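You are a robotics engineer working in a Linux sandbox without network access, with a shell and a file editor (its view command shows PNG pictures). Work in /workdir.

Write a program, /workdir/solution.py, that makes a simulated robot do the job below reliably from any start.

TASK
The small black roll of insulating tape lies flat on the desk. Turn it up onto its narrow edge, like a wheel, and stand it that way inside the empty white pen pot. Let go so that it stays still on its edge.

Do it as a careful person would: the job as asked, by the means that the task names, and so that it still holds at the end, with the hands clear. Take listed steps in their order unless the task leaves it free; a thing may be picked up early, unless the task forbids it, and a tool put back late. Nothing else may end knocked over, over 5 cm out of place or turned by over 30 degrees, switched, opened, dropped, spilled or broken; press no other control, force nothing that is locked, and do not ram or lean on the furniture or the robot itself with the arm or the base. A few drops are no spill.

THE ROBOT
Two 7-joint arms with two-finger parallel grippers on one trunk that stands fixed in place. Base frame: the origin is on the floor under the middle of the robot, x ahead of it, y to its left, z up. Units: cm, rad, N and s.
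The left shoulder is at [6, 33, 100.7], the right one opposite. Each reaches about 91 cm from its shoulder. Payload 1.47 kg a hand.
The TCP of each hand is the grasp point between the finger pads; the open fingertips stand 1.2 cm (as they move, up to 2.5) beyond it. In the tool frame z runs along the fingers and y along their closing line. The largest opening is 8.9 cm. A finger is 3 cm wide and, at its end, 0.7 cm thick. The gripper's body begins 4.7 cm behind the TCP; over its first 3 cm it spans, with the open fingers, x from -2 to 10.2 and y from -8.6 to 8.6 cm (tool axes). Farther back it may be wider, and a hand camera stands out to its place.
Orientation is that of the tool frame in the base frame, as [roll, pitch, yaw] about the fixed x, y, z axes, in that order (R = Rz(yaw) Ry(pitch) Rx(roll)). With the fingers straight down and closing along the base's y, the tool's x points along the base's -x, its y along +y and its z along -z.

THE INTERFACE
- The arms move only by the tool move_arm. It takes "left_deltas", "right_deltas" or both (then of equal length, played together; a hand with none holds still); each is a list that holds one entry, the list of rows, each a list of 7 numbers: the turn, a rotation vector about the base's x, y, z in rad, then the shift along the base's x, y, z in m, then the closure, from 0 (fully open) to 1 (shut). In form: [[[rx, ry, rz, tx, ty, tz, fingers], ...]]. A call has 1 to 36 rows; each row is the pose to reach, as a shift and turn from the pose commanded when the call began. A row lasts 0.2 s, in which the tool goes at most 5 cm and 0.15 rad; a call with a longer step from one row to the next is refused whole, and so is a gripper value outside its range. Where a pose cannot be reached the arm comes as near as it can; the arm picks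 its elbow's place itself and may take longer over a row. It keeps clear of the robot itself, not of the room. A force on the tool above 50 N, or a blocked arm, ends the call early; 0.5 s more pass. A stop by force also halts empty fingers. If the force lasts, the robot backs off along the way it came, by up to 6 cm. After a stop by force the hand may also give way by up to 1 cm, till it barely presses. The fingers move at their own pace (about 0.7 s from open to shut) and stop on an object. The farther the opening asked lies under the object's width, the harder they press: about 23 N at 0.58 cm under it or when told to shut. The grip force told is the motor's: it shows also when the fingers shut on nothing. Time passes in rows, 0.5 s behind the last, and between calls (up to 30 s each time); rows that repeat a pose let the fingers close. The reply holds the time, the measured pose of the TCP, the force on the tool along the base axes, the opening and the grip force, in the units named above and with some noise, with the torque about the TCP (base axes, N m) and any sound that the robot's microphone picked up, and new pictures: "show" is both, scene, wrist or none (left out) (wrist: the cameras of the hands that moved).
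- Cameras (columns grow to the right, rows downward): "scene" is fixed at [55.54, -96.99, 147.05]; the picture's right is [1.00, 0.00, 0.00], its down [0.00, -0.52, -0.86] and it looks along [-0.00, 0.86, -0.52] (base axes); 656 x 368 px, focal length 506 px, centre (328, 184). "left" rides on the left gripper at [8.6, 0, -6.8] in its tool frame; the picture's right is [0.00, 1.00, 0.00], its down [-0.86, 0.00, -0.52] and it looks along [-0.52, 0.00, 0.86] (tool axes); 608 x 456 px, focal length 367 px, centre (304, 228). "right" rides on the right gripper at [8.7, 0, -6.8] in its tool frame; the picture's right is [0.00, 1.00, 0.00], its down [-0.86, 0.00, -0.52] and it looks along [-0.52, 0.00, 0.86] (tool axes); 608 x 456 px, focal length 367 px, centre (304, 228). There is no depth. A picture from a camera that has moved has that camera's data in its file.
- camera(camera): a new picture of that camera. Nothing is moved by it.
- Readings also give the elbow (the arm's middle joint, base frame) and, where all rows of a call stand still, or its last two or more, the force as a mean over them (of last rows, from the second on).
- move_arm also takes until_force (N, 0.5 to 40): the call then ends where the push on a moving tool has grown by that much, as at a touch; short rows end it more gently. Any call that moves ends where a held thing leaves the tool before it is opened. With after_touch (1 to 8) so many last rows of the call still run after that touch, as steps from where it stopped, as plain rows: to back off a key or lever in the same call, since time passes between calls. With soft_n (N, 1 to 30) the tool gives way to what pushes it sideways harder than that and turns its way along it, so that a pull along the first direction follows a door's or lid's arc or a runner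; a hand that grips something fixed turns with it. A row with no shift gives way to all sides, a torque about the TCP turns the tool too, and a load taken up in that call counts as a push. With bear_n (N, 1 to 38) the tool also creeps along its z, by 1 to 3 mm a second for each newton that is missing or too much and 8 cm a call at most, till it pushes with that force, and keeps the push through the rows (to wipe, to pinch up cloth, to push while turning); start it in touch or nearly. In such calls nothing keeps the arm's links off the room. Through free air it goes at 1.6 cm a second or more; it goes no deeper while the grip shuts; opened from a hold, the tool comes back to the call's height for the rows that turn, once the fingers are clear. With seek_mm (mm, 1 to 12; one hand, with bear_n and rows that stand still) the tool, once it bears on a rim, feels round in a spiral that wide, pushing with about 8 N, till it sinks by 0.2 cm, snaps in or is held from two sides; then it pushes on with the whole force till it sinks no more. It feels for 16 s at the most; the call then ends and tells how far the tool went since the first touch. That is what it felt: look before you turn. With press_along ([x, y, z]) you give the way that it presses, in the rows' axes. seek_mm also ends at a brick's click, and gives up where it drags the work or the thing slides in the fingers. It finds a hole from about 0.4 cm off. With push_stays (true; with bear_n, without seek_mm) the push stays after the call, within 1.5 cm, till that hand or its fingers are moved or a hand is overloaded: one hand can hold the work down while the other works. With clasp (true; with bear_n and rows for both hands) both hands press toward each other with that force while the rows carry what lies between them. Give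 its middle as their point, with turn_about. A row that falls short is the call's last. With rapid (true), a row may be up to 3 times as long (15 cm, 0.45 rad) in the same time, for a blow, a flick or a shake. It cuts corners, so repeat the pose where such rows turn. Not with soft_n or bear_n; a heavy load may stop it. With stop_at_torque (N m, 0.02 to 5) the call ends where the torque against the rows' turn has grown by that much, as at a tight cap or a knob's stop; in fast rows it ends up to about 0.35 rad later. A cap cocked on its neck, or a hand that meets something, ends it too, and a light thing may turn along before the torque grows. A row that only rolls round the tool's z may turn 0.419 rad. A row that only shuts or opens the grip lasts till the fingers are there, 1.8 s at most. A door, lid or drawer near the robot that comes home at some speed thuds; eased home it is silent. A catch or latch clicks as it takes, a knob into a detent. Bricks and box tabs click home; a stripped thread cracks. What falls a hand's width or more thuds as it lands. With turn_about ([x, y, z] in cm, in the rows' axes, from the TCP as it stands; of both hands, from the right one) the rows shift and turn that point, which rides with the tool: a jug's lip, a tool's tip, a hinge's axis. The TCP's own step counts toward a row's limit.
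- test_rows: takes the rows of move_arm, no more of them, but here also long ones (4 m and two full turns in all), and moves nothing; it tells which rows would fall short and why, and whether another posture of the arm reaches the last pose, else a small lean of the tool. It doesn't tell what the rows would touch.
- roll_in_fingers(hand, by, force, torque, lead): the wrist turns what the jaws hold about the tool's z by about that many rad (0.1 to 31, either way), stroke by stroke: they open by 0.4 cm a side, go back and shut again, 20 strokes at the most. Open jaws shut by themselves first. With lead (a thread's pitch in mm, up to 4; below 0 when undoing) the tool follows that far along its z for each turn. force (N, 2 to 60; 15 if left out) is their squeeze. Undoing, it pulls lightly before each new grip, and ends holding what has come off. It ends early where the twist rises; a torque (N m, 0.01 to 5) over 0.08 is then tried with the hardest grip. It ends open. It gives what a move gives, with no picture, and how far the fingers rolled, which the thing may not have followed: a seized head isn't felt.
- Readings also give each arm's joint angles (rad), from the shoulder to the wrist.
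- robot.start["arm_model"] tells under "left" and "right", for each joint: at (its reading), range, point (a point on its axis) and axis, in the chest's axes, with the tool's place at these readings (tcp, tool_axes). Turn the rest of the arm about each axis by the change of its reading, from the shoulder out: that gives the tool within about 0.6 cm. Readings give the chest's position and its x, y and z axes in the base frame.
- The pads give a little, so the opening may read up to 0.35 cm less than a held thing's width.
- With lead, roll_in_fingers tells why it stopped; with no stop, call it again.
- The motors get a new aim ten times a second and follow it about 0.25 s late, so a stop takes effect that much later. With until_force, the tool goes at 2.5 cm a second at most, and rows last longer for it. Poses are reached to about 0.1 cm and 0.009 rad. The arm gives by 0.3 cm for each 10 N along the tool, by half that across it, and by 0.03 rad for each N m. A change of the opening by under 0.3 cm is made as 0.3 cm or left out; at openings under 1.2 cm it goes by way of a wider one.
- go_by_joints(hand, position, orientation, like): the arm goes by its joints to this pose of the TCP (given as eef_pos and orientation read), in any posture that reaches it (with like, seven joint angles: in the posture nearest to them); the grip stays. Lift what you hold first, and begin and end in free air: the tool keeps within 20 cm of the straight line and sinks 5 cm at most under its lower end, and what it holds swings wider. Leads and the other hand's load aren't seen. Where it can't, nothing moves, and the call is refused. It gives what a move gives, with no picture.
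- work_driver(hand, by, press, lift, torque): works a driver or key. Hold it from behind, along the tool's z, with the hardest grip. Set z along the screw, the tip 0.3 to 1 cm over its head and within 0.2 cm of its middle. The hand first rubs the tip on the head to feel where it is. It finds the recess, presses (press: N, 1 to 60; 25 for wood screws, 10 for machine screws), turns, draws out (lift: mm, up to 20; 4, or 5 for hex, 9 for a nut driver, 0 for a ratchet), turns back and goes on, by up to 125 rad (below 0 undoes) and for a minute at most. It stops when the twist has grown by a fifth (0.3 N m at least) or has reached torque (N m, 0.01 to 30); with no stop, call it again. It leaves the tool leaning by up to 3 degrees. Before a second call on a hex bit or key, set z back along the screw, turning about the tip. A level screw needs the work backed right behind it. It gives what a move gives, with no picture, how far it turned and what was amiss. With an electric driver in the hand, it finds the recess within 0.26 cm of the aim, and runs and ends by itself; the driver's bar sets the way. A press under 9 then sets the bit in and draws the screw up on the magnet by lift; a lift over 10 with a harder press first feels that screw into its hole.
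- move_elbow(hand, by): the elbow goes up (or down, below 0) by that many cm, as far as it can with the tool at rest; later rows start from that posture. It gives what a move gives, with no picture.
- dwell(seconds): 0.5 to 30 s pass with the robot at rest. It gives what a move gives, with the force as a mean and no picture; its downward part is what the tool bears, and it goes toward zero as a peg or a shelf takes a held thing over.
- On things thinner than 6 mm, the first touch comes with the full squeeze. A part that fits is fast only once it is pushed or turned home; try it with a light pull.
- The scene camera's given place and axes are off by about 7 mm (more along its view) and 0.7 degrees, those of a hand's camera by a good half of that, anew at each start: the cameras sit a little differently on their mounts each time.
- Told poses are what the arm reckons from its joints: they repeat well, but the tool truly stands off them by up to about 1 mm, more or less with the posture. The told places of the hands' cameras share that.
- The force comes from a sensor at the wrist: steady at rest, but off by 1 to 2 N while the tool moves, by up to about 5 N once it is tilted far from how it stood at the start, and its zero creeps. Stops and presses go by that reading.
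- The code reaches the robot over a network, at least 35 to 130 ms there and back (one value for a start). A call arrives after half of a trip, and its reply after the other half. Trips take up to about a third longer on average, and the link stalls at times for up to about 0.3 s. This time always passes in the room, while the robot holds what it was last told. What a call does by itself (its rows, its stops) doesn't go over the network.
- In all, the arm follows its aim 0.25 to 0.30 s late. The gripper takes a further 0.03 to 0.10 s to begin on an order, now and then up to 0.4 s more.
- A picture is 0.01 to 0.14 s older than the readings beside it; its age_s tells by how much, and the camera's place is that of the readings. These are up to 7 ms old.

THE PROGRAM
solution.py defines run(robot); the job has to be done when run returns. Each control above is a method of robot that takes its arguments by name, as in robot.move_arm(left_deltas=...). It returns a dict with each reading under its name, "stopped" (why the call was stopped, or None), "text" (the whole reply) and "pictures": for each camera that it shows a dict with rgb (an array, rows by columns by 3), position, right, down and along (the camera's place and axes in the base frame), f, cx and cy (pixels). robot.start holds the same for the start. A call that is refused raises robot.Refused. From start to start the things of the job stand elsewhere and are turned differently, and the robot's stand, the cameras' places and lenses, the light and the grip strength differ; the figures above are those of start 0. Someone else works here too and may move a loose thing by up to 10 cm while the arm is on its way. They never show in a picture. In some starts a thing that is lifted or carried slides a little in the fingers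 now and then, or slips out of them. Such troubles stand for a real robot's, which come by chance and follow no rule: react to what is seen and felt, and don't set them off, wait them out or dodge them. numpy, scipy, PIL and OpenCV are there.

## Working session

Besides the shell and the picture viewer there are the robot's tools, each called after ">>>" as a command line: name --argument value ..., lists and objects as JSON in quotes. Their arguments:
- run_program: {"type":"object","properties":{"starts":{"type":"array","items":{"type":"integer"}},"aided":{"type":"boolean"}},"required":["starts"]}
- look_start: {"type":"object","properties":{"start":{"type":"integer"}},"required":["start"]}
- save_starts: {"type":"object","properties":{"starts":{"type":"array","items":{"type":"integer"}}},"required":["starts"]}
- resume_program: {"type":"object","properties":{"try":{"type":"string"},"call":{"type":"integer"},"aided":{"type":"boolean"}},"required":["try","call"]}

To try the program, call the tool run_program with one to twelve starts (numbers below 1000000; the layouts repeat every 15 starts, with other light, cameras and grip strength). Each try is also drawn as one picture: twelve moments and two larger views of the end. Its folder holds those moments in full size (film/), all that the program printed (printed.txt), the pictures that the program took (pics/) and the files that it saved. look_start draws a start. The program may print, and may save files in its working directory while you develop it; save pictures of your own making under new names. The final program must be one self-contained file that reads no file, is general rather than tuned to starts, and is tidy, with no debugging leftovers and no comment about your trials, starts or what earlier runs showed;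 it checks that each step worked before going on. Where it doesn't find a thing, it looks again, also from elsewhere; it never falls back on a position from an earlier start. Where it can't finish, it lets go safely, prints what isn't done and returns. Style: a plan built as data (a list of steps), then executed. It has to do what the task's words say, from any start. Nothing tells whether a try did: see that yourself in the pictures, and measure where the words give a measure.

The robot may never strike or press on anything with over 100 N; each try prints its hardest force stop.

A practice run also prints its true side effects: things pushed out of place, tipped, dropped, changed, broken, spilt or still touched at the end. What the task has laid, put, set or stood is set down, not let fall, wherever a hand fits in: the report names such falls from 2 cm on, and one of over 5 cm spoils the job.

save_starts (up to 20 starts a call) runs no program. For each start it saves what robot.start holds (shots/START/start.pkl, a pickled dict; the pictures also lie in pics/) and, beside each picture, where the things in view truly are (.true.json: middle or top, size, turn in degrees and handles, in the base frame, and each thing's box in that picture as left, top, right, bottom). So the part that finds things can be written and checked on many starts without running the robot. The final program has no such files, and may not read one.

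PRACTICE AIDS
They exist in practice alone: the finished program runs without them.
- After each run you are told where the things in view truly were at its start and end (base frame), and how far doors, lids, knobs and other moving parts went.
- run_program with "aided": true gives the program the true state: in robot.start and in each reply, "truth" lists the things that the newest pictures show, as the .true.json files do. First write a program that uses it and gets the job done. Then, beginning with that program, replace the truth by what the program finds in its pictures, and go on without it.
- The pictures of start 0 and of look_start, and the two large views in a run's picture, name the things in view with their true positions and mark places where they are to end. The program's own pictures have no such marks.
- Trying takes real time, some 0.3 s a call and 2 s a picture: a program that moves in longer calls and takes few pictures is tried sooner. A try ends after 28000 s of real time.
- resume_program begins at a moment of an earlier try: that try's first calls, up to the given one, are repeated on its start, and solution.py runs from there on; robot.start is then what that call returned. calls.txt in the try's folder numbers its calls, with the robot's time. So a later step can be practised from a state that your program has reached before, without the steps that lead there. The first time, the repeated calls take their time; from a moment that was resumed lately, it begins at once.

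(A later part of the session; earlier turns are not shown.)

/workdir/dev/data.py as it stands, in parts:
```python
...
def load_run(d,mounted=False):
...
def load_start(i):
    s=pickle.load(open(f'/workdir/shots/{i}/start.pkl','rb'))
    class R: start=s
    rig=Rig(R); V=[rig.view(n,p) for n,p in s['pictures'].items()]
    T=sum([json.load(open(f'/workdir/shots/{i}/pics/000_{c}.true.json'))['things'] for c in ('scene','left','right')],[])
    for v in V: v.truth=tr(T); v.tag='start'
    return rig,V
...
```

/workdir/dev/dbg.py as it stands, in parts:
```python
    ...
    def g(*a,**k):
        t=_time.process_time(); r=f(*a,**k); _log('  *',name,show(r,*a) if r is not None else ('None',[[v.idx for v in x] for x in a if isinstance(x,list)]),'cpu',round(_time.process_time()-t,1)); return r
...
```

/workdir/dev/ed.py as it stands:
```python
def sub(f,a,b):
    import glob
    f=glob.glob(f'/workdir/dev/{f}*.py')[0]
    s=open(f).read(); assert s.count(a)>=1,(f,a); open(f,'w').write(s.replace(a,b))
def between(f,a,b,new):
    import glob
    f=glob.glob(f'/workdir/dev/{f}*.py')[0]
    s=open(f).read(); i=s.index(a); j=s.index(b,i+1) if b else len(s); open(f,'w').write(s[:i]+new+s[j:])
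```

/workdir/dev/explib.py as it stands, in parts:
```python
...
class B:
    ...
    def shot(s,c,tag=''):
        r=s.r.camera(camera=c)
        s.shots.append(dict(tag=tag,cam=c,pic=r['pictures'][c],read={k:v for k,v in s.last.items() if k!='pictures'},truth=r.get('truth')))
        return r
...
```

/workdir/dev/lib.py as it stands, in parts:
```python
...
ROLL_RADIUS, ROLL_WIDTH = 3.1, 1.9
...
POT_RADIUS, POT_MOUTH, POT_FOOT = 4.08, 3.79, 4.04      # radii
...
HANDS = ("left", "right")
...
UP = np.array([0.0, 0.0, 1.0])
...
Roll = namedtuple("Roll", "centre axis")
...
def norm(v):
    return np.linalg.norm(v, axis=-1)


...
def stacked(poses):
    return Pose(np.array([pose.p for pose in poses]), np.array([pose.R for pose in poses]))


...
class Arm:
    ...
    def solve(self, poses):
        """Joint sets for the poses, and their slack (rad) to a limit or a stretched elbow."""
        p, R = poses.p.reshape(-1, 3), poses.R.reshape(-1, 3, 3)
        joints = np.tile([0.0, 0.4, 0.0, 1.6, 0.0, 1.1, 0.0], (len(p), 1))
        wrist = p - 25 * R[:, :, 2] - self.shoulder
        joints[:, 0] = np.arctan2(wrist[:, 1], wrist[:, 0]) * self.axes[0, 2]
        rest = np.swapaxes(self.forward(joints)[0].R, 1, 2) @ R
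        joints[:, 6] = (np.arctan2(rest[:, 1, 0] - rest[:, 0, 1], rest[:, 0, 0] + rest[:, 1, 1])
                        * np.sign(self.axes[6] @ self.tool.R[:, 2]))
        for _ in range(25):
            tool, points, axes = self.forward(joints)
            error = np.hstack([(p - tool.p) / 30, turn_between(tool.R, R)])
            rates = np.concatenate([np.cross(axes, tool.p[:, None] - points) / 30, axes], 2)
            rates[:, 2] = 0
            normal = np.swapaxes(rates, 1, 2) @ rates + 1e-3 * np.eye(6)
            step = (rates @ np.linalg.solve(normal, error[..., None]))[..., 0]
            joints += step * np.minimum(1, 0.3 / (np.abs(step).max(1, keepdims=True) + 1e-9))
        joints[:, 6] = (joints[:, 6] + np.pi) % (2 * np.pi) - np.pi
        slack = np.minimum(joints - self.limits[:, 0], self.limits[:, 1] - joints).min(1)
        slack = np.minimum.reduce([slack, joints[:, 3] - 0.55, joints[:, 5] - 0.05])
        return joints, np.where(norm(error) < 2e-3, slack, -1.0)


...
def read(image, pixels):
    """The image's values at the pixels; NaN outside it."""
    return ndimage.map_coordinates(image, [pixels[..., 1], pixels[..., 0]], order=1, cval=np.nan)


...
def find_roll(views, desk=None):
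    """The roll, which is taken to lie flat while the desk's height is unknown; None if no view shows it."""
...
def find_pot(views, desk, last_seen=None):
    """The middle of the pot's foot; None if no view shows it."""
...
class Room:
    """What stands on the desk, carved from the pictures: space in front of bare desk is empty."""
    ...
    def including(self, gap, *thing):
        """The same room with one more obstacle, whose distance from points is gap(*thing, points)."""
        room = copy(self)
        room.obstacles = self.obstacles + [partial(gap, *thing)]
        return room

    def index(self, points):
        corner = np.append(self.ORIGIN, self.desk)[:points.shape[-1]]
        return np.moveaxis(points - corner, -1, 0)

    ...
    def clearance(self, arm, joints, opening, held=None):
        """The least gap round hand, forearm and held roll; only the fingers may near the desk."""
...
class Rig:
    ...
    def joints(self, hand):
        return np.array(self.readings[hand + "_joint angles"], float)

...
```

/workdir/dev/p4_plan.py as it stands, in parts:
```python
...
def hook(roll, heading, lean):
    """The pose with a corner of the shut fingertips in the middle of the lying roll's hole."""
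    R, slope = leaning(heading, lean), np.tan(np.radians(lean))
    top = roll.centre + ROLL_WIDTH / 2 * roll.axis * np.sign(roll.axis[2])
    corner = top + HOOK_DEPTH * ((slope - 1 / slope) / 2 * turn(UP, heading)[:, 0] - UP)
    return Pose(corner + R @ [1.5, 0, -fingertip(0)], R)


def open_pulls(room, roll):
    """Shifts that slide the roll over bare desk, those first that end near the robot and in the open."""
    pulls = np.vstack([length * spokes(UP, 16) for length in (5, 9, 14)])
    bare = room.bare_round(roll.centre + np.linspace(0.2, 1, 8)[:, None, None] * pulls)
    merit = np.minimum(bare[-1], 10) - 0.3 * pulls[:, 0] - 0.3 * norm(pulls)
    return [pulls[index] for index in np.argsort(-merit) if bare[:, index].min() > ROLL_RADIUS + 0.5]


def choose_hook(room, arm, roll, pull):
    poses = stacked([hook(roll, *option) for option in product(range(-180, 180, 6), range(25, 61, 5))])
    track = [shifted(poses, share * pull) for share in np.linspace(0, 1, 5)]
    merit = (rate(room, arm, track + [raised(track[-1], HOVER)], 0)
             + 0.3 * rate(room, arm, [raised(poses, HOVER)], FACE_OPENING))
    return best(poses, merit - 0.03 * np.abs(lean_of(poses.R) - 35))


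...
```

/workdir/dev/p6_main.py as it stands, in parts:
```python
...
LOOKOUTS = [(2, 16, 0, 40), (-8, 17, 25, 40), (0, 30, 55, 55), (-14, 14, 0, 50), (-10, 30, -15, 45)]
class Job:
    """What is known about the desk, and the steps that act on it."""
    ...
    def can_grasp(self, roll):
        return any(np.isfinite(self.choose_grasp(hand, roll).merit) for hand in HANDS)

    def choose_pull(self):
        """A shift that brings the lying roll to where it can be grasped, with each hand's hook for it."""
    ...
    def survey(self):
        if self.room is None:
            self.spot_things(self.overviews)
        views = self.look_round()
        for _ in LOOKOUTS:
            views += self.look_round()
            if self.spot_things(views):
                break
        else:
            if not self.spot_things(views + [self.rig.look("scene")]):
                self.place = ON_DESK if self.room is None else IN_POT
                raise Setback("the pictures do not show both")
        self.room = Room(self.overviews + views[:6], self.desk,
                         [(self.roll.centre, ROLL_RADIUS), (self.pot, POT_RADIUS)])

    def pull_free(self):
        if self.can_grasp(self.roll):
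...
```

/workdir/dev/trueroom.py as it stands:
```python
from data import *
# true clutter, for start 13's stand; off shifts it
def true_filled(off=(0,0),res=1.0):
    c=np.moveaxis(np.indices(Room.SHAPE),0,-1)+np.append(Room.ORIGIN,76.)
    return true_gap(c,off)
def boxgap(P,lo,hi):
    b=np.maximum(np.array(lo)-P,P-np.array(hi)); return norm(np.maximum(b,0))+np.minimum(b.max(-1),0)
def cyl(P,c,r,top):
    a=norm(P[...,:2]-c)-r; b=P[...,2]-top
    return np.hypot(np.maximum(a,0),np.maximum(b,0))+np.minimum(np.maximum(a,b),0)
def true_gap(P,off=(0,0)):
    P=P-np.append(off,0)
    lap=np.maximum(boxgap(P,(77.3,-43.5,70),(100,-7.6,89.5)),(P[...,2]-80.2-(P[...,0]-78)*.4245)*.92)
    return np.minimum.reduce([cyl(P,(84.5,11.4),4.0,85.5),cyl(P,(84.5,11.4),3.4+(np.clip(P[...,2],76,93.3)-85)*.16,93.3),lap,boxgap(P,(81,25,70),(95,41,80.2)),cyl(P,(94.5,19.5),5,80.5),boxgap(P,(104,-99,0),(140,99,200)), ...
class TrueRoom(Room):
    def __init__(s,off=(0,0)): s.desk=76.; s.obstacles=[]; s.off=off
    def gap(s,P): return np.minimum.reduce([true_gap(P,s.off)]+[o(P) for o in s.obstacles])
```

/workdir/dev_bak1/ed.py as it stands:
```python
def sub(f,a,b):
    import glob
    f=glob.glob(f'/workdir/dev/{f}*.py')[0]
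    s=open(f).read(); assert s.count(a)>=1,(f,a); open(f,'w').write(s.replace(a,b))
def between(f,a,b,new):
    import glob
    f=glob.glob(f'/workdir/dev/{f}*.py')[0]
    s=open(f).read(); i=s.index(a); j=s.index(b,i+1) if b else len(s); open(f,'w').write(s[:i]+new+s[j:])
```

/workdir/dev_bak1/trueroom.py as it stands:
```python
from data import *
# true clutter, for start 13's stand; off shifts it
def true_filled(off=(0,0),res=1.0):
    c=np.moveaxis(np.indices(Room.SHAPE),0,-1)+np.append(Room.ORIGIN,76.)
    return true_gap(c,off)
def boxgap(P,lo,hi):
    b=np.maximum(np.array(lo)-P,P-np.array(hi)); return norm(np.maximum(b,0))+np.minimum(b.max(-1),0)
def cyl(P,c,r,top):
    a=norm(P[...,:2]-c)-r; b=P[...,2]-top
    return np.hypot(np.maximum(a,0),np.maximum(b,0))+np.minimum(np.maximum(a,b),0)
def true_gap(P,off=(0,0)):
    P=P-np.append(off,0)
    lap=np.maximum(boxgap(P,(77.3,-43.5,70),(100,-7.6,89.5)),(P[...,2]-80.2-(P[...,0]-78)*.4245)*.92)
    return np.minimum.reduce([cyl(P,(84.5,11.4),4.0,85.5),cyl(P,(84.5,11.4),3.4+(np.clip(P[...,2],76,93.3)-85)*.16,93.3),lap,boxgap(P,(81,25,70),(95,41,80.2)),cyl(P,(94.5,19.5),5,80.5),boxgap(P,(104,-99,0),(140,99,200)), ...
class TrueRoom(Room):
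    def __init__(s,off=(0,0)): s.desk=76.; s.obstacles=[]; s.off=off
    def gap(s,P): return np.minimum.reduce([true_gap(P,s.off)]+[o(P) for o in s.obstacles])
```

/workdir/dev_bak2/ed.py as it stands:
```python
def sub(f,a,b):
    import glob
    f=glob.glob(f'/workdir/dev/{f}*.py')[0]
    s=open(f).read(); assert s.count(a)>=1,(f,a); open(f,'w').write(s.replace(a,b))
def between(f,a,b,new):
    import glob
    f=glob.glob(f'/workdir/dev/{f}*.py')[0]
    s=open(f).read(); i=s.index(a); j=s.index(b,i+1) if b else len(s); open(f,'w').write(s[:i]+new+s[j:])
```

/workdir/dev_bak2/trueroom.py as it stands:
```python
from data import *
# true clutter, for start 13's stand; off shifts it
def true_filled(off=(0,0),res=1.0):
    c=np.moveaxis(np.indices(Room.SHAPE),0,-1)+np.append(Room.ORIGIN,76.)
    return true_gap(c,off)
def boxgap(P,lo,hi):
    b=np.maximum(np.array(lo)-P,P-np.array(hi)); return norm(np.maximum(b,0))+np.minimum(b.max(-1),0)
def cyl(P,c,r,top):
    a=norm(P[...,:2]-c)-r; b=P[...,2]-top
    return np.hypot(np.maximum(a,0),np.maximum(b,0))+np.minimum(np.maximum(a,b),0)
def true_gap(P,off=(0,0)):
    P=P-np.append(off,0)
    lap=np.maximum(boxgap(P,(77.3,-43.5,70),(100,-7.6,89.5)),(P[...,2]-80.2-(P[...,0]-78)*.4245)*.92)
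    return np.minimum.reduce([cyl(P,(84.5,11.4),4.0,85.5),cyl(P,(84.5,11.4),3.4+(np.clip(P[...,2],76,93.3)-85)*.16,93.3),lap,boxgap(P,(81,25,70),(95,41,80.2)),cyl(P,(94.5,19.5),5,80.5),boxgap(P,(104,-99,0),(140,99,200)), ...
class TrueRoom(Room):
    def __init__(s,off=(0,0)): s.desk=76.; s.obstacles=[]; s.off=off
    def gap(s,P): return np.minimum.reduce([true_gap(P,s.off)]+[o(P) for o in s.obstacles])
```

```bash
cd /workdir/dev && python - <<'E'
from ed import *
sub('p1','''joints[:, 3] - 0.55, joints[:, 5] - 0.05])''','''joints[:, 3] - 0.55, joints[:, 5] - 0.05, 2.95 - np.abs(joints[:, 6])])''')
sub('p6','''                         [(self.roll.centre, ROLL_RADIUS), (self.pot, POT_RADIUS)])
''','''                         [(self.roll.centre, ROLL_RADIUS), (self.pot, POT_RADIUS)])
        self.overviews = (self.overviews + views)[:7]
''')
E
cat mc2.py; nproc
```

```text
from mc import *
def two(seed):
    t=time.time()
    off,roll,pot=sample(seed); T=TrueRoom(off); R=T.including(pot_gap,pot)
    R.bare_round=lambda P:np.minimum(R.gap(P),P[...,0]-off[0]-53)
    E={h:choose_entry(T,rig.arms[OTHER[h]],pot).merit for h in HANDS}
    gr=lambda r:max(choose_diameter_grasp(R,rig.arms[h],r).merit+E[h] for h in HANDS)
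    if np.isfinite(gr(roll)): return seed,'direct',gr(roll)
    for n,pull in enumerate(open_pulls(R,roll)):
        H={h:choose_hook(R,rig.arms[h],roll,pull) for h in HANDS}; h=max(H,key=lambda h:H[h].merit)
        if np.isfinite(H[h].merit):
            m=gr(Roll(roll.centre+pull,UP))
            if np.isfinite(m): return seed,n,pull,h,round(H[h].merit,1),round(heading_of(H[h].pose.R[:,0])),round(lean_of(H[h].pose.R)),round(m,1),round(time.time()-t)
    return seed,'NONE',round(time.time()-t)
if __name__=='__main__':
    for r in mp.Pool().map(two,[44,49,63,87,95,105,143,157,164,185,212,217,254,270,321,375,381,390]): print(*r)
2
```

```bash
cd /workdir/dev && cat > mc3.py <<'E'
from trueroom import *
import multiprocessing as mp,time,sys
def one(d):
    n=int(d.split('start')[1]); rig,_=load_start(n%15); V=load_run(d,True)
    lap=[t for v in V for t in v.shot['truth'] or [] if t['name']=='grey laptop' and 'centre' in t][0]
    off=np.round(np.array(lap['centre'][:2])-[88.8,-25.7])
    roll=find_roll(V[3:7]); desk=76.; pot=find_pot(V[3:7],desk)
    rng=np.random.default_rng(n); out=[]
    while len(out)<14:
        a=rng.uniform(0,6.283); c=np.append(roll.centre[:2]+rng.uniform(4,10)*np.array([np.cos(a),np.sin(a)]),76.95)
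        if true_gap(c,off)<3.3 or norm((c-pot)[:2])<7.5 or c[0]<53+off[0]+3: continue
        j=Job.__new__(Job); j.arms=rig.arms; j.pot=pot; j.roll=Roll(c,UP); j.hand=None; j.held=None; j.desk=desk
        j.room=Room(V[:7],desk,[(roll.centre,3.1),(pot,4.08),(c,3.1)])
        if j.can_grasp(j.roll): out.append('.')
        else:
            try: j.choose_pull(); out.append('h')
            except Setback: out.append(f' NONE{c[:2]}gap{true_gap(c,off):.1f},pot{norm((c-pot)[:2]):.1f} ')
    return n%15,off,pot[:2],''.join(out)
if __name__=='__main__':
    for r in mp.Pool(2).imap(one,sorted(glob.glob('../runs/020_*')+glob.glob('../runs/016_start3[456]'))): print(*r,flush=True)
E
OMP_NUM_THREADS=1 timeout 560 python mc3.py
```

```text
multiprocessing.pool.RemoteTraceback: 
"""
Traceback (most recent call last):
  File "/workdir/dev/mc3.py", line 5, in one
    lap=[t for v in V for t in v.shot['truth'] or [] if t['name']=='grey laptop' and 'centre' in t][0]
        ~~~~~~~~~~~~~~~~~~~~~~~~~~~~~~~~~~~~~~~~~~~~~~~~~~~~~~~~~~~~~~~~~~~~~~~~~~~~~~~~~~~~~~~~~~~^^^
IndexError: list index out of range
"""

The above exception was the direct cause of the following exception:

Traceback (most recent call last):
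  File "/workdir/dev/mc3.py", line 20, in <module>
    for r in mp.Pool(2).imap(one,sorted(glob.glob('../runs/020_*')+glob.glob('../runs/016_start3[456]'))): print(*r,flush=True)
             ~~~~~~~~~~~~~~~^^^^^^^^^^^^^^^^^^^^^^^^^^^^^^^^^^^^^^^^^^^^^^^^^^^^^^^^^^^^^^^^^^^^^^^^^^^^^
IndexError: list index out of range
```

```bash
cd /workdir/dev && python - <<'E'
s=open('mc3.py').read()
a=s.index("    lap=["); b=s.index("    roll=find_roll")
s=s[:a]+"    off=np.array({0:(0,-10),1:(0,-10),2:(0,-5),3:(5,0),4:(0,-5),5:(0,0),6:(10,-5),7:(0,-10),8:(5,0),9:(10,0),10:(5,0),11:(0,-5),12:(5,-5),13:(0,0),14:(5,-10)}[n%15])\n"+s[b:]
open('mc3.py','w').write(s)
E
OMP_NUM_THREADS=1 timeout 570 python mc3.py
```

```text
4 [ 0 -5] [63.53 22.33] .......... NONE[80.94 -5.8 ]gap6.8,pot33.1 ...
5 [0 0] [69.24 14.64] ..............
6 [10 -5] [77.88 13.55] .h........ NONE[89.41 -7.54]gap5.1,pot24.0  NONE[89.28 -2.87]gap6.6,pot20.0 ..
7 [  0 -10] [ 76.6  -10.93] ..............
8 [5 0] [73.32 18.76] ...........h..
9 [10  0] [75.3   5.06] .h.h......h.h.
10 [5 0] [77.8  12.71] ..............
11 [ 0 -5] [63.79 16.61] h.............
12 [ 5 -5] [71.    6.43] ..............
13 [0 0] [67.69  4.81] h NONE[88.49  2.4 ]gap5.8,pot20.9 h NONE[88.51 -1.33]gap6.3,pot21.7  NONE[78.51  6.84]gap3.5,pot11.0  NONE[75.97  3.16]gap7.9,pot8.5 h.h NONE[77.27  8.21]gap3.9,pot10.2  NONE[85.89  3.36]gap4.2,pot18.3 h NONE[75.71  7.16]gap5.8,pot8.4  NONE[77.36  7.4 ]gap4.2,pot10.0 
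14 [  5 -10] [62.62  8.33] ..............
0 [  0 -10] [72.75 14.03] ..............
1 [  0 -10] [62.56 11.83] ..............
2 [ 0 -5] [58.76 -0.44] ..............
3 [5 0] [64.7  -6.02] .. NONE[73.36 -5.78]gap9.1,pot8.7 .... NONE[87.91 -0.83]gap6.8,pot23.8 ......
```

```bash
cd /workdir/dev && cat > mc4.py <<'E'
from trueroom import *
import multiprocessing as mp,time,sys
OFF={3:(5,0),4:(0,-5),6:(10,-5),13:(0,0)}
C=[('016_start34',(80.94,-5.8)),('016_start36',(89.41,-7.54)),('016_start36',(89.28,-2.87)),('020_start48',(73.36,-5.78)),('020_start48',(87.91,-.83))]+[('020_start43',c) for c in [(88.49,2.4),(88.51,-1.33),(78.51,6.84),(75.97,3.16),(77.27,8.21),(85.89,3.36),(75.71,7.16),(84.2,-1.6)]]
def one(a):
    d,c=a; n=int(d.split('start')[1]); rig,_=load_start(n%15); V=load_run('../runs/'+d,True); off=np.array(OFF[n%15]); c=np.append(c,76.95)
    roll=find_roll(V[3:7]); desk=76.; pot=find_pot(V[3:7],desk)
    sv=[v for v in V if v.tag in('start','survey')][:11]
    room=Room(sv,desk,[(roll.centre,3.1),(pot,4.08),(c,3.1)]); T=TrueRoom(off); r=Roll(c,UP)
    o=[n%15,c[:2],len(sv),'pulls',len(open_pulls(room.including(pot_gap,pot),r))]
    for R in (room,T):
        R=R.including(pot_gap,pot); b=[]
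        op=list(product(range(-180,180,6),range(10,76,5))); poses=stacked([hook(r,*x) for x in op])
        for h in HANDS:
            j,s=rig.arms[h].solve(poses); g=np.full(len(s),-9.); g[s>.05]=R.clearance(rig.arms[h],j[s>.05],0); i=np.argmax(g); b.append((round(float(g[i]),1),h[0],op[i]))
        o.append(max(b))
    return o
if __name__=='__main__':
    for r in mp.Pool(2).imap(one,C): print(*r,flush=True)
E
OMP_NUM_THREADS=1 timeout 570 python mc4.py
```

```text
4 [80.94 -5.8 ] 7 pulls 21 (1.5, 'r', (-36, 65)) (3.0, 'r', (-24, 55))
6 [89.41 -7.54] 7 pulls 23 (1.0, 'r', (-6, 65)) (1.9, 'r', (-6, 60))
6 [89.28 -2.87] 7 pulls 26 (-9.0, 'r', (-180, 10)) (-9.0, 'r', (-180, 10))
3 [73.36 -5.78] 7 pulls 28 (0.5, 'l', (-90, 70)) (0.8, 'r', (96, 70))
3 [87.91 -0.83] 7 pulls 20 (-1.8, 'r', (18, 50)) (-1.8, 'r', (18, 50))
13 [88.49  2.4 ] 11 pulls 15 (-0.5, 'l', (-12, 55)) (-1.5, 'l', (-12, 55))
13 [88.51 -1.33] 11 pulls 11 (-9.0, 'r', (-180, 10)) (-9.0, 'r', (-180, 10))
13 [78.51  6.84] 11 pulls 20 (0.7, 'l', (-60, 70)) (0.6, 'r', (78, 60))
13 [75.97  3.16] 11 pulls 19 (0.1, 'l', (-12, 10)) (0.5, 'r', (84, 60))
13 [77.27  8.21] 11 pulls 21 (1.0, 'l', (-66, 65)) (0.5, 'l', (-60, 70))
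13 [85.89  3.36] 11 pulls 15 (0.5, 'r', (18, 50)) (1.6, 'r', (36, 50))
13 [75.71  7.16] 11 pulls 20 (1.0, 'l', (-84, 60)) (0.0, 'l', (-78, 70))
13 [84.2 -1.6] 11 pulls 13 (0.9, 'l', (-24, 40)) (1.2, 'l', (-36, 40))
```

```bash
cd /workdir/dev && python - <<'E'
from ed import *
sub('p4','range(25, 61, 5)','range(25, 66, 5)')
sub('p6','(self.overviews + views)[:7]','(self.overviews + views)[:3 + 2 * len(LOOKOUTS)]')
s=open('mc3.py').read()
s=s.replace("while len(out)<14:","for a,rr in product(np.radians([-135,-90,-45,45,90,135]),(7.3,9)):").replace("a=rng.uniform(0,6.283); c=np.append(roll.centre[:2]+rng.uniform(4,10)*","c=np.append(pot[:2]+rr*").replace("<7.5 or c[0]<53+off[0]+3: continue","<7 or c[0]<53+off[0]+1: out.append('x'); continue").replace("f' NONE{c[:2]}gap{true_gap(c,off):.1f},pot{norm((c-pot)[:2]):.1f} '","'N'")
open('mc5.py','w').write(s)
E
OMP_NUM_THREADS=1 timeout 570 python mc5.py
```

```text
4 [ 0 -5] [63.53 22.33] ....h.NNhhhh
5 [0 0] [69.24 14.64] ....Nh.h....
6 [10 -5] [77.88 13.55] ....NNNNhhh.
7 [  0 -10] [ 76.6  -10.93] h.xxxxNxhh..
8 [5 0] [73.32 18.76] ....NhNNhhhh
9 [10  0] [75.3   5.06] ....NhNh....
10 [5 0] [77.8  12.71] ....NhNNhhh.
11 [ 0 -5] [63.79 16.61] ............
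12 [ 5 -5] [71.    6.43] ....NhNh....
13 [0 0] [67.69  4.81] ....Nhhh....
14 [  5 -10] [62.62  8.33] xx........xx
0 [  0 -10] [72.75 14.03] ....NNxxNhh.
1 [  0 -10] [62.56 11.83] ............
2 [ 0 -5] [58.76 -0.44] xx........xx
3 [5 0] [64.7  -6.02] .x.........x
```

```bash
cd /workdir && cat mk.sh && ./mk.sh final && wc solution.py && awk 'length>120{print FILENAME": "FNR": "length}' solution.py; python -m pyflakes solution.py 2>&1 | head; grep -n "dbg\|truth\|open(" solution.py | head
```

```text
#!/bin/sh
cd /workdir; if [ "$1" = final ]; then cat dev/p[0-6]_*.py > solution.py; else cat dev/p[0-6]_*.py dev/dbg.py $1 > solution.py; fi; python -m pyflakes solution.py 2>/dev/null; python -m py_compile solution.py; wc -l solution.py
1501 solution.py
 1501  8936 74960 solution.py
python3.13: No module named pyflakes
```

```bash
cd /workdir && sed -n 1,520p solution.py
```

```text
"""Stand the roll of insulating tape on its edge inside the empty white pen pot.

One hand takes the flat roll across its diameter and tips it toward the other
hand, which takes it by its flat faces near the rim, lowers it to the floor of
the pot and lets go.  Lengths are in cm, in the base frame unless said otherwise.
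"""
from collections import namedtuple
from copy import copy
from functools import partial
from itertools import cycle, product

import cv2
import numpy as np
from scipy import ndimage
from scipy.spatial.transform import Rotation, Slerp

ROLL_RADIUS, ROLL_WIDTH = 3.1, 1.9
CORE_RADIUS, HOLE_RADIUS = 2.05, 1.7
POT_RADIUS, POT_MOUTH, POT_FOOT = 4.08, 3.79, 4.04      # radii
POT_HEIGHT, POT_FLOOR, POT_BAND = 9.77, 0.4, 0.61       # heights; the band runs round the mouth

FULL_OPENING = 8.9
PICK_OPENING = 7.4       # round the roll's diameter
FACE_OPENING = 3.4       # round the roll's flat faces
RELEASE_OPENING = 2.6    # as far as the fingers open inside the pot
HOOK_DEPTH = 0.8         # of the shut fingertips' corner in the roll's hole
NECK = 2.2               # behind the TCP, the hand is narrower than the pot's mouth up to here
KNUCKLE_WIDTH = 1.4
GRIP_RESERVE = 0.25      # the roll is to meet the pot's floor this much before the neck meets its rim

CAMERA_PLACE, CAMERA_TILT = np.array([8.6, 0.0, -6.8]), 31.0

HANDS = ("left", "right")
OTHER = {"left": "right", "right": "left"}
UP = np.array([0.0, 0.0, 1.0])

Pose = namedtuple("Pose", "p R")            # TCP and tool axes (as columns)
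Roll = namedtuple("Roll", "centre axis")


class Setback(Exception):
    """A step did not work."""


def require(condition, trouble):
    if not condition:
        raise Setback(trouble)


# ---------------------------------------------------------------- geometry

def norm(v):
    return np.linalg.norm(v, axis=-1)


def unit(v):
    return v / np.maximum(norm(v), 1e-9)[..., None]


def turn(axis, degrees):
    return Rotation.from_rotvec(np.radians(degrees) * np.asarray(axis, float)).as_matrix()


def turn_between(start, end):
    return Rotation.from_matrix(end @ np.swapaxes(start, -1, -2)).as_rotvec()


def leaning(heading, lean):
    """Tool axes with the camera toward `heading` and the fingers swung `lean` degrees that way."""
    return turn(UP, heading) @ turn([0, 1, 0], -lean) @ np.diag([1.0, -1.0, -1.0])


def raised(pose, by):
    return Pose(pose.p + by * UP, pose.R)


def shifted(pose, by):
    return Pose(pose.p + by, pose.R)


def rolled(pose, degrees):
    return Pose(pose.p, pose.R @ turn(UP, degrees))


def backed(pose, by):
    return Pose(pose.p - by * pose.R[..., 2], pose.R)


def stacked(poses):
    return Pose(np.array([pose.p for pose in poses]), np.array([pose.R for pose in poses]))


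def to_base(pose, roll):
    return Roll(pose.p + pose.R @ roll.centre, pose.R @ roll.axis)


def to_tool(pose, roll):
    return Roll(pose.R.T @ (roll.centre - pose.p), pose.R.T @ roll.axis)


def spokes(axis, count):
    """Unit vectors spread evenly round an axis."""
    first = unit(np.cross(axis, np.eye(3)[np.argmin(np.abs(axis))]))
    angles = np.linspace(0, 2 * np.pi, count, endpoint=False)[:, None]
    return np.cos(angles) * first + np.sin(angles) * np.cross(axis, first)


def frame_of(roll):
    across = spokes(roll.axis, 4)
    return Pose(roll.centre, np.column_stack([across[0], across[1], roll.axis]))


def stands(roll):
    return abs(roll.axis[2]) < 0.2


def lies(roll):
    return abs(roll.axis[2]) > 0.9999


def fingertip(opening):
    """How far the fingertips stand beyond the TCP; the fingers swing on links of 5.5 cm."""
    return np.sqrt(5.5 ** 2 - (opening / 2 - 0.9) ** 2) - 3.0


def hand_boxes(opening):
    """The hand as boxes (x, y and z spans in the tool frame); the first two are the fingers."""
    pad, tip = opening / 2, fingertip(opening)
    knuckle_y, knuckle_z = 5.5 + 0.38 * opening, -3.6 - 0.32 * opening
    paired = [((-1.6, 1.6), (pad, pad + 1.3), (tip - 4.0, tip)),
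              ((-1.5, 1.5), (pad, pad + 2.0), (-4.7, tip - 3.7)),
              ((-0.7, 0.7), (pad + 1.5, pad + 3.3), (-6.0, tip - 5.0)),
              ((-0.7, 0.7), (4.0, knuckle_y), (knuckle_z - 2.2, knuckle_z + 1.0))]
    boxes = [(x, (side * y[0], side * y[1]), z) for x, y, z in paired for side in (1, -1)]
    return boxes + [((-2.2, 2.2), (-5.0, 5.0), (-18.0, -4.7)),
                    ((-3.5, 3.5), (-3.2, 3.2), (-18.0, -8.5)),
                    ((-5.9, -3.5), (-1.6, 1.6), (-12.0, -7.7)),
                    ((3.0, 7.5), (-0.8, 0.8), (-12.5, -9.0)),
                    ((7.3, 10.6), (-1.7, 1.7), (-10.0, -6.5))]


def box_points(boxes, spacing=2.0):
    """Points spread through the boxes, corners included."""
    def along(span):
        return np.linspace(*span, int(np.ceil(abs(span[1] - span[0]) / spacing)) + 1)
    return np.array([point for box in boxes for point in product(*map(along, box))])


class Arm:
    """Kinematics of one arm, for many joint sets at once, in postures with the elbow up."""

    def __init__(self, start, hand):
        model = start["arm_model"][hand]
        chest, origin = np.array(start["chest axes"]).T, np.array(start["chest position"])
        self.at, self.limits = np.array(model["at"]), np.array(model["range"])
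        self.points = np.array(model["point"]) @ chest.T + origin
        self.axes = unit(np.array(model["axis"]) @ chest.T)
        self.tool = Pose(chest @ model["tcp"] + origin,
                         Rotation.from_matrix(chest @ np.array(model["tool_axes"]).T).as_matrix())
        self.shoulder, self.side = self.points[0], np.sign(self.points[0, 1])

    def forward(self, joints):
        """The tool's poses, and each joint's point and axis."""
        R, shift = np.tile(np.eye(3), (len(joints), 1, 1)), np.zeros((len(joints), 3))
        points, axes = [], []
        for j in range(7):
            points.append(R @ self.points[j] + shift)
            axes.append(R @ self.axes[j])
            R = R @ Rotation.from_rotvec(np.outer(joints[:, j] - self.at[j], self.axes[j])).as_matrix()
            shift = points[j] - R @ self.points[j]
        return Pose(R @ self.tool.p + shift, R @ self.tool.R), np.stack(points, 1), np.stack(axes, 1)

    def solve(self, poses):
        """Joint sets for the poses, and their slack (rad) to a limit or a stretched elbow."""
        p, R = poses.p.reshape(-1, 3), poses.R.reshape(-1, 3, 3)
        joints = np.tile([0.0, 0.4, 0.0, 1.6, 0.0, 1.1, 0.0], (len(p), 1))
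        wrist = p - 25 * R[:, :, 2] - self.shoulder
        joints[:, 0] = np.arctan2(wrist[:, 1], wrist[:, 0]) * self.axes[0, 2]
        rest = np.swapaxes(self.forward(joints)[0].R, 1, 2) @ R
        joints[:, 6] = (np.arctan2(rest[:, 1, 0] - rest[:, 0, 1], rest[:, 0, 0] + rest[:, 1, 1])
                        * np.sign(self.axes[6] @ self.tool.R[:, 2]))
        for _ in range(25):
            tool, points, axes = self.forward(joints)
            error = np.hstack([(p - tool.p) / 30, turn_between(tool.R, R)])
            rates = np.concatenate([np.cross(axes, tool.p[:, None] - points) / 30, axes], 2)
            rates[:, 2] = 0
            normal = np.swapaxes(rates, 1, 2) @ rates + 1e-3 * np.eye(6)
            step = (rates @ np.linalg.solve(normal, error[..., None]))[..., 0]
            joints += step * np.minimum(1, 0.3 / (np.abs(step).max(1, keepdims=True) + 1e-9))
        joints[:, 6] = (joints[:, 6] + np.pi) % (2 * np.pi) - np.pi
        slack = np.minimum(joints - self.limits[:, 0], self.limits[:, 1] - joints).min(1)
        slack = np.minimum.reduce([slack, joints[:, 3] - 0.55, joints[:, 5] - 0.05, 2.95 - np.abs(joints[:, 6])])
        return joints, np.where(norm(error) < 2e-3, slack, -1.0)


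# ---------------------------------------------------------------- pictures

class View:
    """One picture with its camera; `hands` holds (pose, opening) of each hand at that moment."""

    def __init__(self, name, picture, hands):
        self.name, self.hands = name, hands
        self.rgb = cv2.GaussianBlur(np.asarray(picture["rgb"], np.float32), (0, 0), 0.7)
        self.red, self.white = self.rgb[..., 0], self.rgb.min(2)
        self.told_position = np.array(picture["position"], float)
        self.told_axes = np.array([picture["right"], picture["down"], picture["along"]], float)
        self.f, self.middle = picture["f"], np.array([picture["cx"], picture["cy"]]) - 0.5
        self.mount(None)

    def mount(self, error):
        """Correct the told camera by a shift and a turn in its own axes, if these are known."""
        self.exact = error is not None
        error = error if self.exact else np.zeros(6)
        self.position = self.told_position + error[:3] @ self.told_axes
        self.axes = Rotation.from_rotvec(error[3:]).as_matrix().T @ self.told_axes
        return self

    def from_hand(self, hand):
        """The same view with that hand's tool frame in place of the base frame."""
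        p, R = self.hands[hand][0]
        view = copy(self)
        view.position, view.told_position = (self.position - p) @ R, (self.told_position - p) @ R
        view.axes, view.told_axes = self.axes @ R, self.told_axes @ R
        view.hands = {name: (Pose((pose.p - p) @ R, R.T @ pose.R), opening)
                      for name, (pose, opening) in self.hands.items()}
        return view

    def project(self, points):
        local = (points - self.position) @ self.axes.T
        return self.middle + self.f * local[..., :2] / np.maximum(local[..., 2:], 1e-3)

    def ray(self, pixels):
        flat = (np.asarray(pixels) - self.middle) / self.f
        return unit(flat @ self.axes[:2] + self.axes[2])

    def sample(self, image, points):
        return read(image, self.project(points))

    def sees(self, points):
        """Which points lie in the picture and behind neither hand."""
        seen = np.isfinite(self.sample(self.red, points))
        for name, (pose, opening) in self.hands.items():
            boxes = np.sort(hand_boxes(opening)[:8 if name == self.name else None], 2) + [-0.1, 0.1]
            eye, rays = (self.position - pose.p) @ pose.R, (points - self.position) @ pose.R + 1e-9
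            spans = np.sort((boxes - eye[:, None]) / rays[..., None, :, None], -1)
            enter, leave = spans[..., 0].max(-1), spans[..., 1].min(-1)
            seen &= ~((enter < leave) & (enter < 1.1) & (leave > 0)).any(-1)
        return seen


def read(image, pixels):
    """The image's values at the pixels; NaN outside it."""
    return ndimage.map_coordinates(image, [pixels[..., 1], pixels[..., 0]], order=1, cval=np.nan)


def bare_desk(view, samples):
    """A mask of the pixels with the desk's colour, which is learnt at the sample points."""
    logs = np.log(cv2.GaussianBlur(view.rgb, (0, 0), 1.0) + 8)
    layers = [logs[..., 0] - logs[..., 2], logs[..., 0] - logs[..., 1], logs[..., 0]]
    learnt = np.array([view.sample(layer, samples) for layer in layers])
    learnt = learnt[:, (learnt[0] > 0.15) & (learnt[2] > np.log(110))]
    if learnt.shape[1] < 15:
        return np.zeros(logs.shape[:2], np.float32)
    warmth, redness, light = np.median(learnt, 1)
    mask = ((layers[0] > 0.55 * warmth) & (layers[0] < warmth + 0.4) & (layers[2] > light - 0.5)
            & (np.abs(layers[1] - layers[0] * redness / warmth) < 0.07))
    mask = cv2.morphologyEx(mask.astype(np.uint8), cv2.MORPH_CLOSE, np.ones((2, 2), np.uint8))
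    return cv2.morphologyEx(mask, cv2.MORPH_OPEN, np.ones((9, 9), np.uint8)).astype(np.float32)


# ---------------------------------------------------------------- fitting outlines

LEVEL = [1e-4, 1e-4, 0.5]      # the doubt about the turns of a thing that rests on the desk


def edge(points, along, brighter):
    """Edge samples as rows of (point, direction of the edge, direction toward its brighter side)."""
    return np.stack(np.broadcast_arrays(points, along, brighter), 1)


def in_sight(view, parts):
    edges = np.vstack(parts)
    return edges[view.sees(edges[:, 0])]


def match_edges(view, image, edges, reach):
    """For each edge sample: its point, its normal in the picture, and offset and contrast of the edge found."""
    points, along, brighter = np.moveaxis(edges, 1, 0)
    pixels = view.project(points)
    normals = unit(view.project(points + 0.01 * along) - pixels) @ [[0, 1], [-1, 0]]
    normals *= np.sign(((view.project(points + 0.01 * brighter) - pixels) * normals).sum(1))[:, None]
    offsets = np.arange(-reach - 1.5, reach + 1.6, 0.5)
    profile = read(image, pixels[:, None] + offsets[:, None] * normals[:, None])
    rise, offsets = np.nan_to_num(profile[:, 4:] - profile[:, :-4]), offsets[2:-2]
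    peak = 1 + np.argmax((rise * np.exp(-0.5 * (offsets / reach) ** 2))[:, 1:-1], 1)
    before, at, after = (rise[np.arange(len(peak)), peak + k] for k in (-1, 0, 1))
    between = np.clip(0.25 * (after - before) / np.maximum(2 * at - before - after, 1e-3), -0.5, 0.5)
    return points, normals, offsets[peak] + between, at


def best_shift(outline, frame, views, limits, step):
    """The frame, shifted to where its outline best parts dark from bright."""
    shifts = np.array(list(product(*(np.arange(-limit, limit + step / 2, step) for limit in limits))))
    contrast = -5 * norm(shifts)
    for view in views:
        edges = outline(frame, view)
        if len(edges):
            points, _, out = np.moveaxis(edges[::1 + len(edges) // 28], 1, 0)
            bright, dark = (view.sample(view.red, points + shifts[:, None] + gap * step * out) for gap in (0.7, -0.7))
            contrast += np.clip(np.nan_to_num(bright - dark), -10, 50).mean(1) / len(views)
    return Pose(frame.p + shifts[np.argmax(contrast)], frame.R)


def align(outline, frame, views, layer, spread, reaches, faint=4):
    """Move a frame till its outline lies on the views' edges; gives it and the share that does.

    `spread` is the doubt about the frame given: three shifts (cm) and three turns (rad).
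    Each round looks for edges within its reach (px) whose contrast is above `faint`.
    """
    first, stiffness, share = frame, 1 / np.array(spread, float) ** 2, 0.0
    for reach in reaches:
        rates, offsets, weights = [], [], []
        for view in views:
            points, normals, found, contrast = match_edges(view, getattr(view, layer), outline(frame, view), reach)
            motions = list(np.eye(3)) + [np.cross(axis, points - frame.p) for axis in np.eye(3)]
            rates.append(np.column_stack([
                ((view.project(points + 1e-4 * motion) - view.project(points)) * normals).sum(1) / 1e-4
                for motion in motions]))
            offsets.append(found)
            weights.append(np.clip((contrast - faint) / 16, 0, 1))
        rates, offsets, weights = np.vstack(rates), np.hstack(offsets), np.hstack(weights)
        if weights.sum() < 10:
            return frame, 0.0
        moved = np.append(frame.p - first.p, turn_between(first.R, frame.R))
        step = np.zeros(6)
        for tolerance in np.geomspace(reach, 0.5, 6):
            trust = weights / (1 + ((offsets - rates @ step) / tolerance) ** 2) ** 2
            step = np.linalg.solve(rates.T * trust @ rates + np.diag(stiffness),
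                                   rates.T @ (trust * offsets) - stiffness * moved)
        frame = Pose(frame.p + step[:3], Rotation.from_rotvec(step[3:]).as_matrix() @ frame.R)
        share = np.mean((np.abs(offsets - rates @ step) < 1.2) & (weights > 0.2))
    return frame, share


def drum_outline(centre, axis, radius, width, eye, count):
    """The silhouette of a short cylinder that is darker than what lies round it."""
    radial = spokes(axis, count)
    side_shows = radial @ (eye - centre) > radius
    parts = []
    for face in (axis, -axis):
        rim = edge(centre + width / 2 * face + radius * radial, np.cross(axis, radial), radial + face)
        parts.append(rim[side_shows != (face @ (eye - centre) > width / 2)])
    toward = (eye - centre) - axis * (axis @ (eye - centre))
    if norm(toward) > 2 * radius:
        for sign in (1, -1):
            out = turn(axis, sign * np.degrees(np.arccos(radius / norm(toward)))) @ unit(toward)
            parts.append(edge(centre + radius * out + np.outer(np.linspace(-0.4, 0.4, 10) * width, axis), axis, out))
    return np.vstack(parts)


# ---------------------------------------------------------------- the hand cameras' mounts

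# Straight edges of a finger's silhouette: two ends (from the middle of the pad's tip) and the way out.
FINGER_EDGES = [((-1.0, 0.0, -0.12), (1.0, 0.0, -0.12), (0, -1, 1)),
                ((-1.453, 0.0, -3.0), (-1.453, 0.0, -0.7), (-1, -1, 0)),
                ((1.595, 0.69, -1.4), (1.595, 0.69, -0.6), (1, 1, 0)),
                ((1.475, 0.28, -0.104), (1.475, 0.58, -0.104), (1, 0, 1))]


def finger_outline(frame, view):
    opening = view.hands[view.name][1]
    tip = np.array([0, opening / 2, fingertip(opening)])
    finger = np.vstack([edge(tip + np.linspace(a, b, 10), np.subtract(b, a), out) for a, b, out in FINGER_EDGES])
    both = np.vstack([finger, finger * [1, -1, 1]])
    both[:, 0] -= view.position
    both = both @ frame.R.T
    both[:, 0] += frame.p
    return both


def find_mount(views):
    """How a hand's camera truly sits, from where its fingers show; None if they don't stand out."""
    views = [view.from_hand(view.name).mount(None) for view in views]
    told = Pose(views[-1].position, np.eye(3))
    frame, share = align(finger_outline, best_shift(finger_outline, told, views, [1.4] * 3, 0.1), views, "red",
                         [1.0] * 3 + [0.006] * 3, (6, 3, 2, 2), faint=35)
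    if share < 0.3:
        return None
    axes = views[-1].axes
    return np.append(axes @ frame.R.T @ (told.p - frame.p), -axes @ turn_between(told.R, frame.R))


# ---------------------------------------------------------------- finding the roll

def roll_outline(frame, view):
    axis = frame.R[:, 2]
    parts = [drum_outline(frame.p, axis, ROLL_RADIUS, ROLL_WIDTH, view.position, 72)]
    face, radial = axis * np.sign(axis @ (view.position - frame.p)), spokes(axis, 72)
    middle = frame.p + ROLL_WIDTH / 2 * face
    if face @ unit(view.position - middle) > 0.25:
        parts.append(edge(middle + CORE_RADIUS * radial, np.cross(axis, radial), -radial))
    return in_sight(view, parts)


def fit_roll(roll, views, spread):
    frame, share = align(roll_outline, frame_of(roll), views, "red", spread, (5, 3, 2))
    return Roll(frame.p, frame.R[:, 2]), share


def shows_roll(view, roll):
    """Whether the view has a pale core in a dark ring where that roll's face would be."""
    face, radial = roll.axis * np.sign(roll.axis @ (view.position - roll.centre)), spokes(roll.axis, 36)
    rings = [roll.centre + ROLL_WIDTH / 2 * face + radius * radial
             for radius in ((CORE_RADIUS + HOLE_RADIUS) / 2, CORE_RADIUS + 0.4, ROLL_RADIUS - 0.4)]
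    core, inner, outer = (view.sample(view.red, ring) for ring in rings)
    seen = view.sees(rings[0]) & view.sees(rings[2])
    return seen.mean() > 0.45 and np.mean((core > 1.15 * np.maximum(inner, outer) + 10)[seen]) > 0.75


def core_sightings(view):
    """Pale ellipses on dark ground, each as the face's centre and its two possible normals."""
    found = []
    for level in range(45, 210, 15):
        contours = cv2.findContours((view.red > level).astype(np.uint8), cv2.RETR_LIST, cv2.CHAIN_APPROX_NONE)[0]
        for contour in contours:
            if not 24 <= len(contour) <= 900 or cv2.contourArea(contour, True) > 0:
                continue
            hull = cv2.convexHull(contour)
            if len(hull) < 8:
                continue
            middle, (short, long), angle = cv2.fitEllipse(hull)
            if short < max(5, 0.3 * long) or abs(cv2.contourArea(hull) / (np.pi / 4 * short * long) - 1) > 0.12:
                continue
            round_it = spokes(UP, 24)[:, :2] * [short / 2 + 0.3, long / 2 + 0.3] @ turn(UP, angle)[:2, :2].T
            pale, dark = (read(view.red, middle + scale * round_it) for scale in (0.9, 1.25))
            if np.mean(pale > 1.2 * dark + 12) < 0.75:
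                continue
            rays = view.ray(middle + round_it)
            ray = unit(rays.mean(0))
            spreads, directions = np.linalg.eigh(np.cov(rays.T, bias=True))
            centre = view.position + ray * CORE_RADIUS / np.sqrt(2 * spreads[2])
            slant = np.degrees(np.arccos(np.sqrt(spreads[1] / spreads[2])))
            if all(norm(centre - other) > 0.05 * norm(centre - view.position) for other, _ in found):
                found.append((centre, [turn(directions[:, 2], sign * slant) @ -ray for sign in (1, -1)]))
    return found


def at_height(view, point, height):
    """Where the camera's ray through the point has that height."""
    ray = point - view.position
    return view.position + ray * (height - view.position[2]) / ray[2]


def roll_guesses(view, desk):
    """(likelihood, roll, spread) for each way in which a core seen could be lying, standing or leaning."""
    for face, normals in core_sightings(view):
        yield 0.95, Roll(face - ROLL_WIDTH / 2 * UP, UP), [9, 9, 9] + LEVEL
        for normal in [] if desk is None else normals:
            axis = unit(normal * [1, 1, 0] + [1e-6, 0, 0])
            centre = at_height(view, face, desk + ROLL_RADIUS) - ROLL_WIDTH / 2 * axis
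            yield 0.95, Roll(centre, axis), [9, 9, 0.01] + LEVEL
            yield 0.85, Roll(face - ROLL_WIDTH / 2 * normal, normal), [9, 9, 9, 0.5, 0.5, 0.5]
        if desk is not None:
            centre = at_height(view, face, desk + ROLL_WIDTH) - ROLL_WIDTH / 2 * UP
            yield 1.0, Roll(centre, UP), [9, 9, 0.3] + LEVEL


def find_roll(views, desk=None):
    """The roll, which is taken to lie flat while the desk's height is unknown; None if no view shows it."""
    found = []
    for view in views:
        for likelihood, guess, spread in roll_guesses(view, desk):
            roll, share = fit_roll(guess, [view], spread)
            on_desk = norm(roll.centre[:2]) < 115 and (
                55 < roll.centre[2] < 100 if desk is None else -1 < roll.centre[2] - desk < 7)
            if share > 0.6 and on_desk and shows_roll(view, roll):
                sharpness = np.sqrt(view.f / norm(roll.centre - view.position))
                found.append((likelihood * share * sharpness, view, roll, spread))
    if not found:
        return None
    _, _, roll, spread = max(found, key=lambda entry: entry[0])
    agreeing = {view for _, view, other, _ in found if norm(other.centre - roll.centre) < 3}
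    return fit_roll(roll, trusted(agreeing), spread)[0]


def find_edge_on(roll, view):
    """The standing roll near where it was, by its silhouette alone; None if it isn't there."""
    guess = Roll(best_shift(roll_outline, frame_of(roll), [view], (2, 2, 0), 0.1).p, roll.axis)
    roll, share = fit_roll(guess, [view], [9, 9, 0.005] + LEVEL)
    return roll if share > 0.7 else None


def find_held(held, views):
    """The roll between the fingers, from views in the tool frame; None if they don't show it."""
    by_faces = abs(held.axis[1]) > 0.5
    spread = [2, 0.05, 2, 1e-4, 1e-4 if by_faces else 0.3, 1e-4]
    slid = Roll(best_shift(roll_outline, frame_of(held), views, (2.4, 0, 2.4), 0.1).p, held.axis)
    roll, share = max((fit_roll(guess, views, spread) for guess in (held, slid)), key=lambda fit: fit[1])
    return roll if share > (0.45 if any(shows_roll(view, roll) for view in views) else 0.7) else None


def trusted(views):
    """The views whose cameras' mounts are known, if there are any."""
    return [view for view in views if view.exact] or list(views)


# ---------------------------------------------------------------- finding the pot

def pot_outline(frame, view):
    """The edges of the pot's white rim and foot, where nothing dark hides them."""
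    top, radial = frame.p + POT_HEIGHT * UP, spokes(UP, 90)
    along, near = np.cross(UP, radial), radial @ (view.position - top) > POT_RADIUS
    edges = in_sight(view, [edge(top + POT_RADIUS * radial, along, -radial - UP)[~near],
                            edge(top + POT_MOUTH * radial, along, radial - UP)[near],
                            edge(frame.p + POT_FOOT * radial, along, UP - radial)[near]])
    return edges[view.sample(view.white, edges[:, 0] + 0.1 * edges[:, 2]) > 60]


def pot_likeness(view, feet):
    """For each place: how much a white hoop shows at the pot's height, over a white floor."""
```

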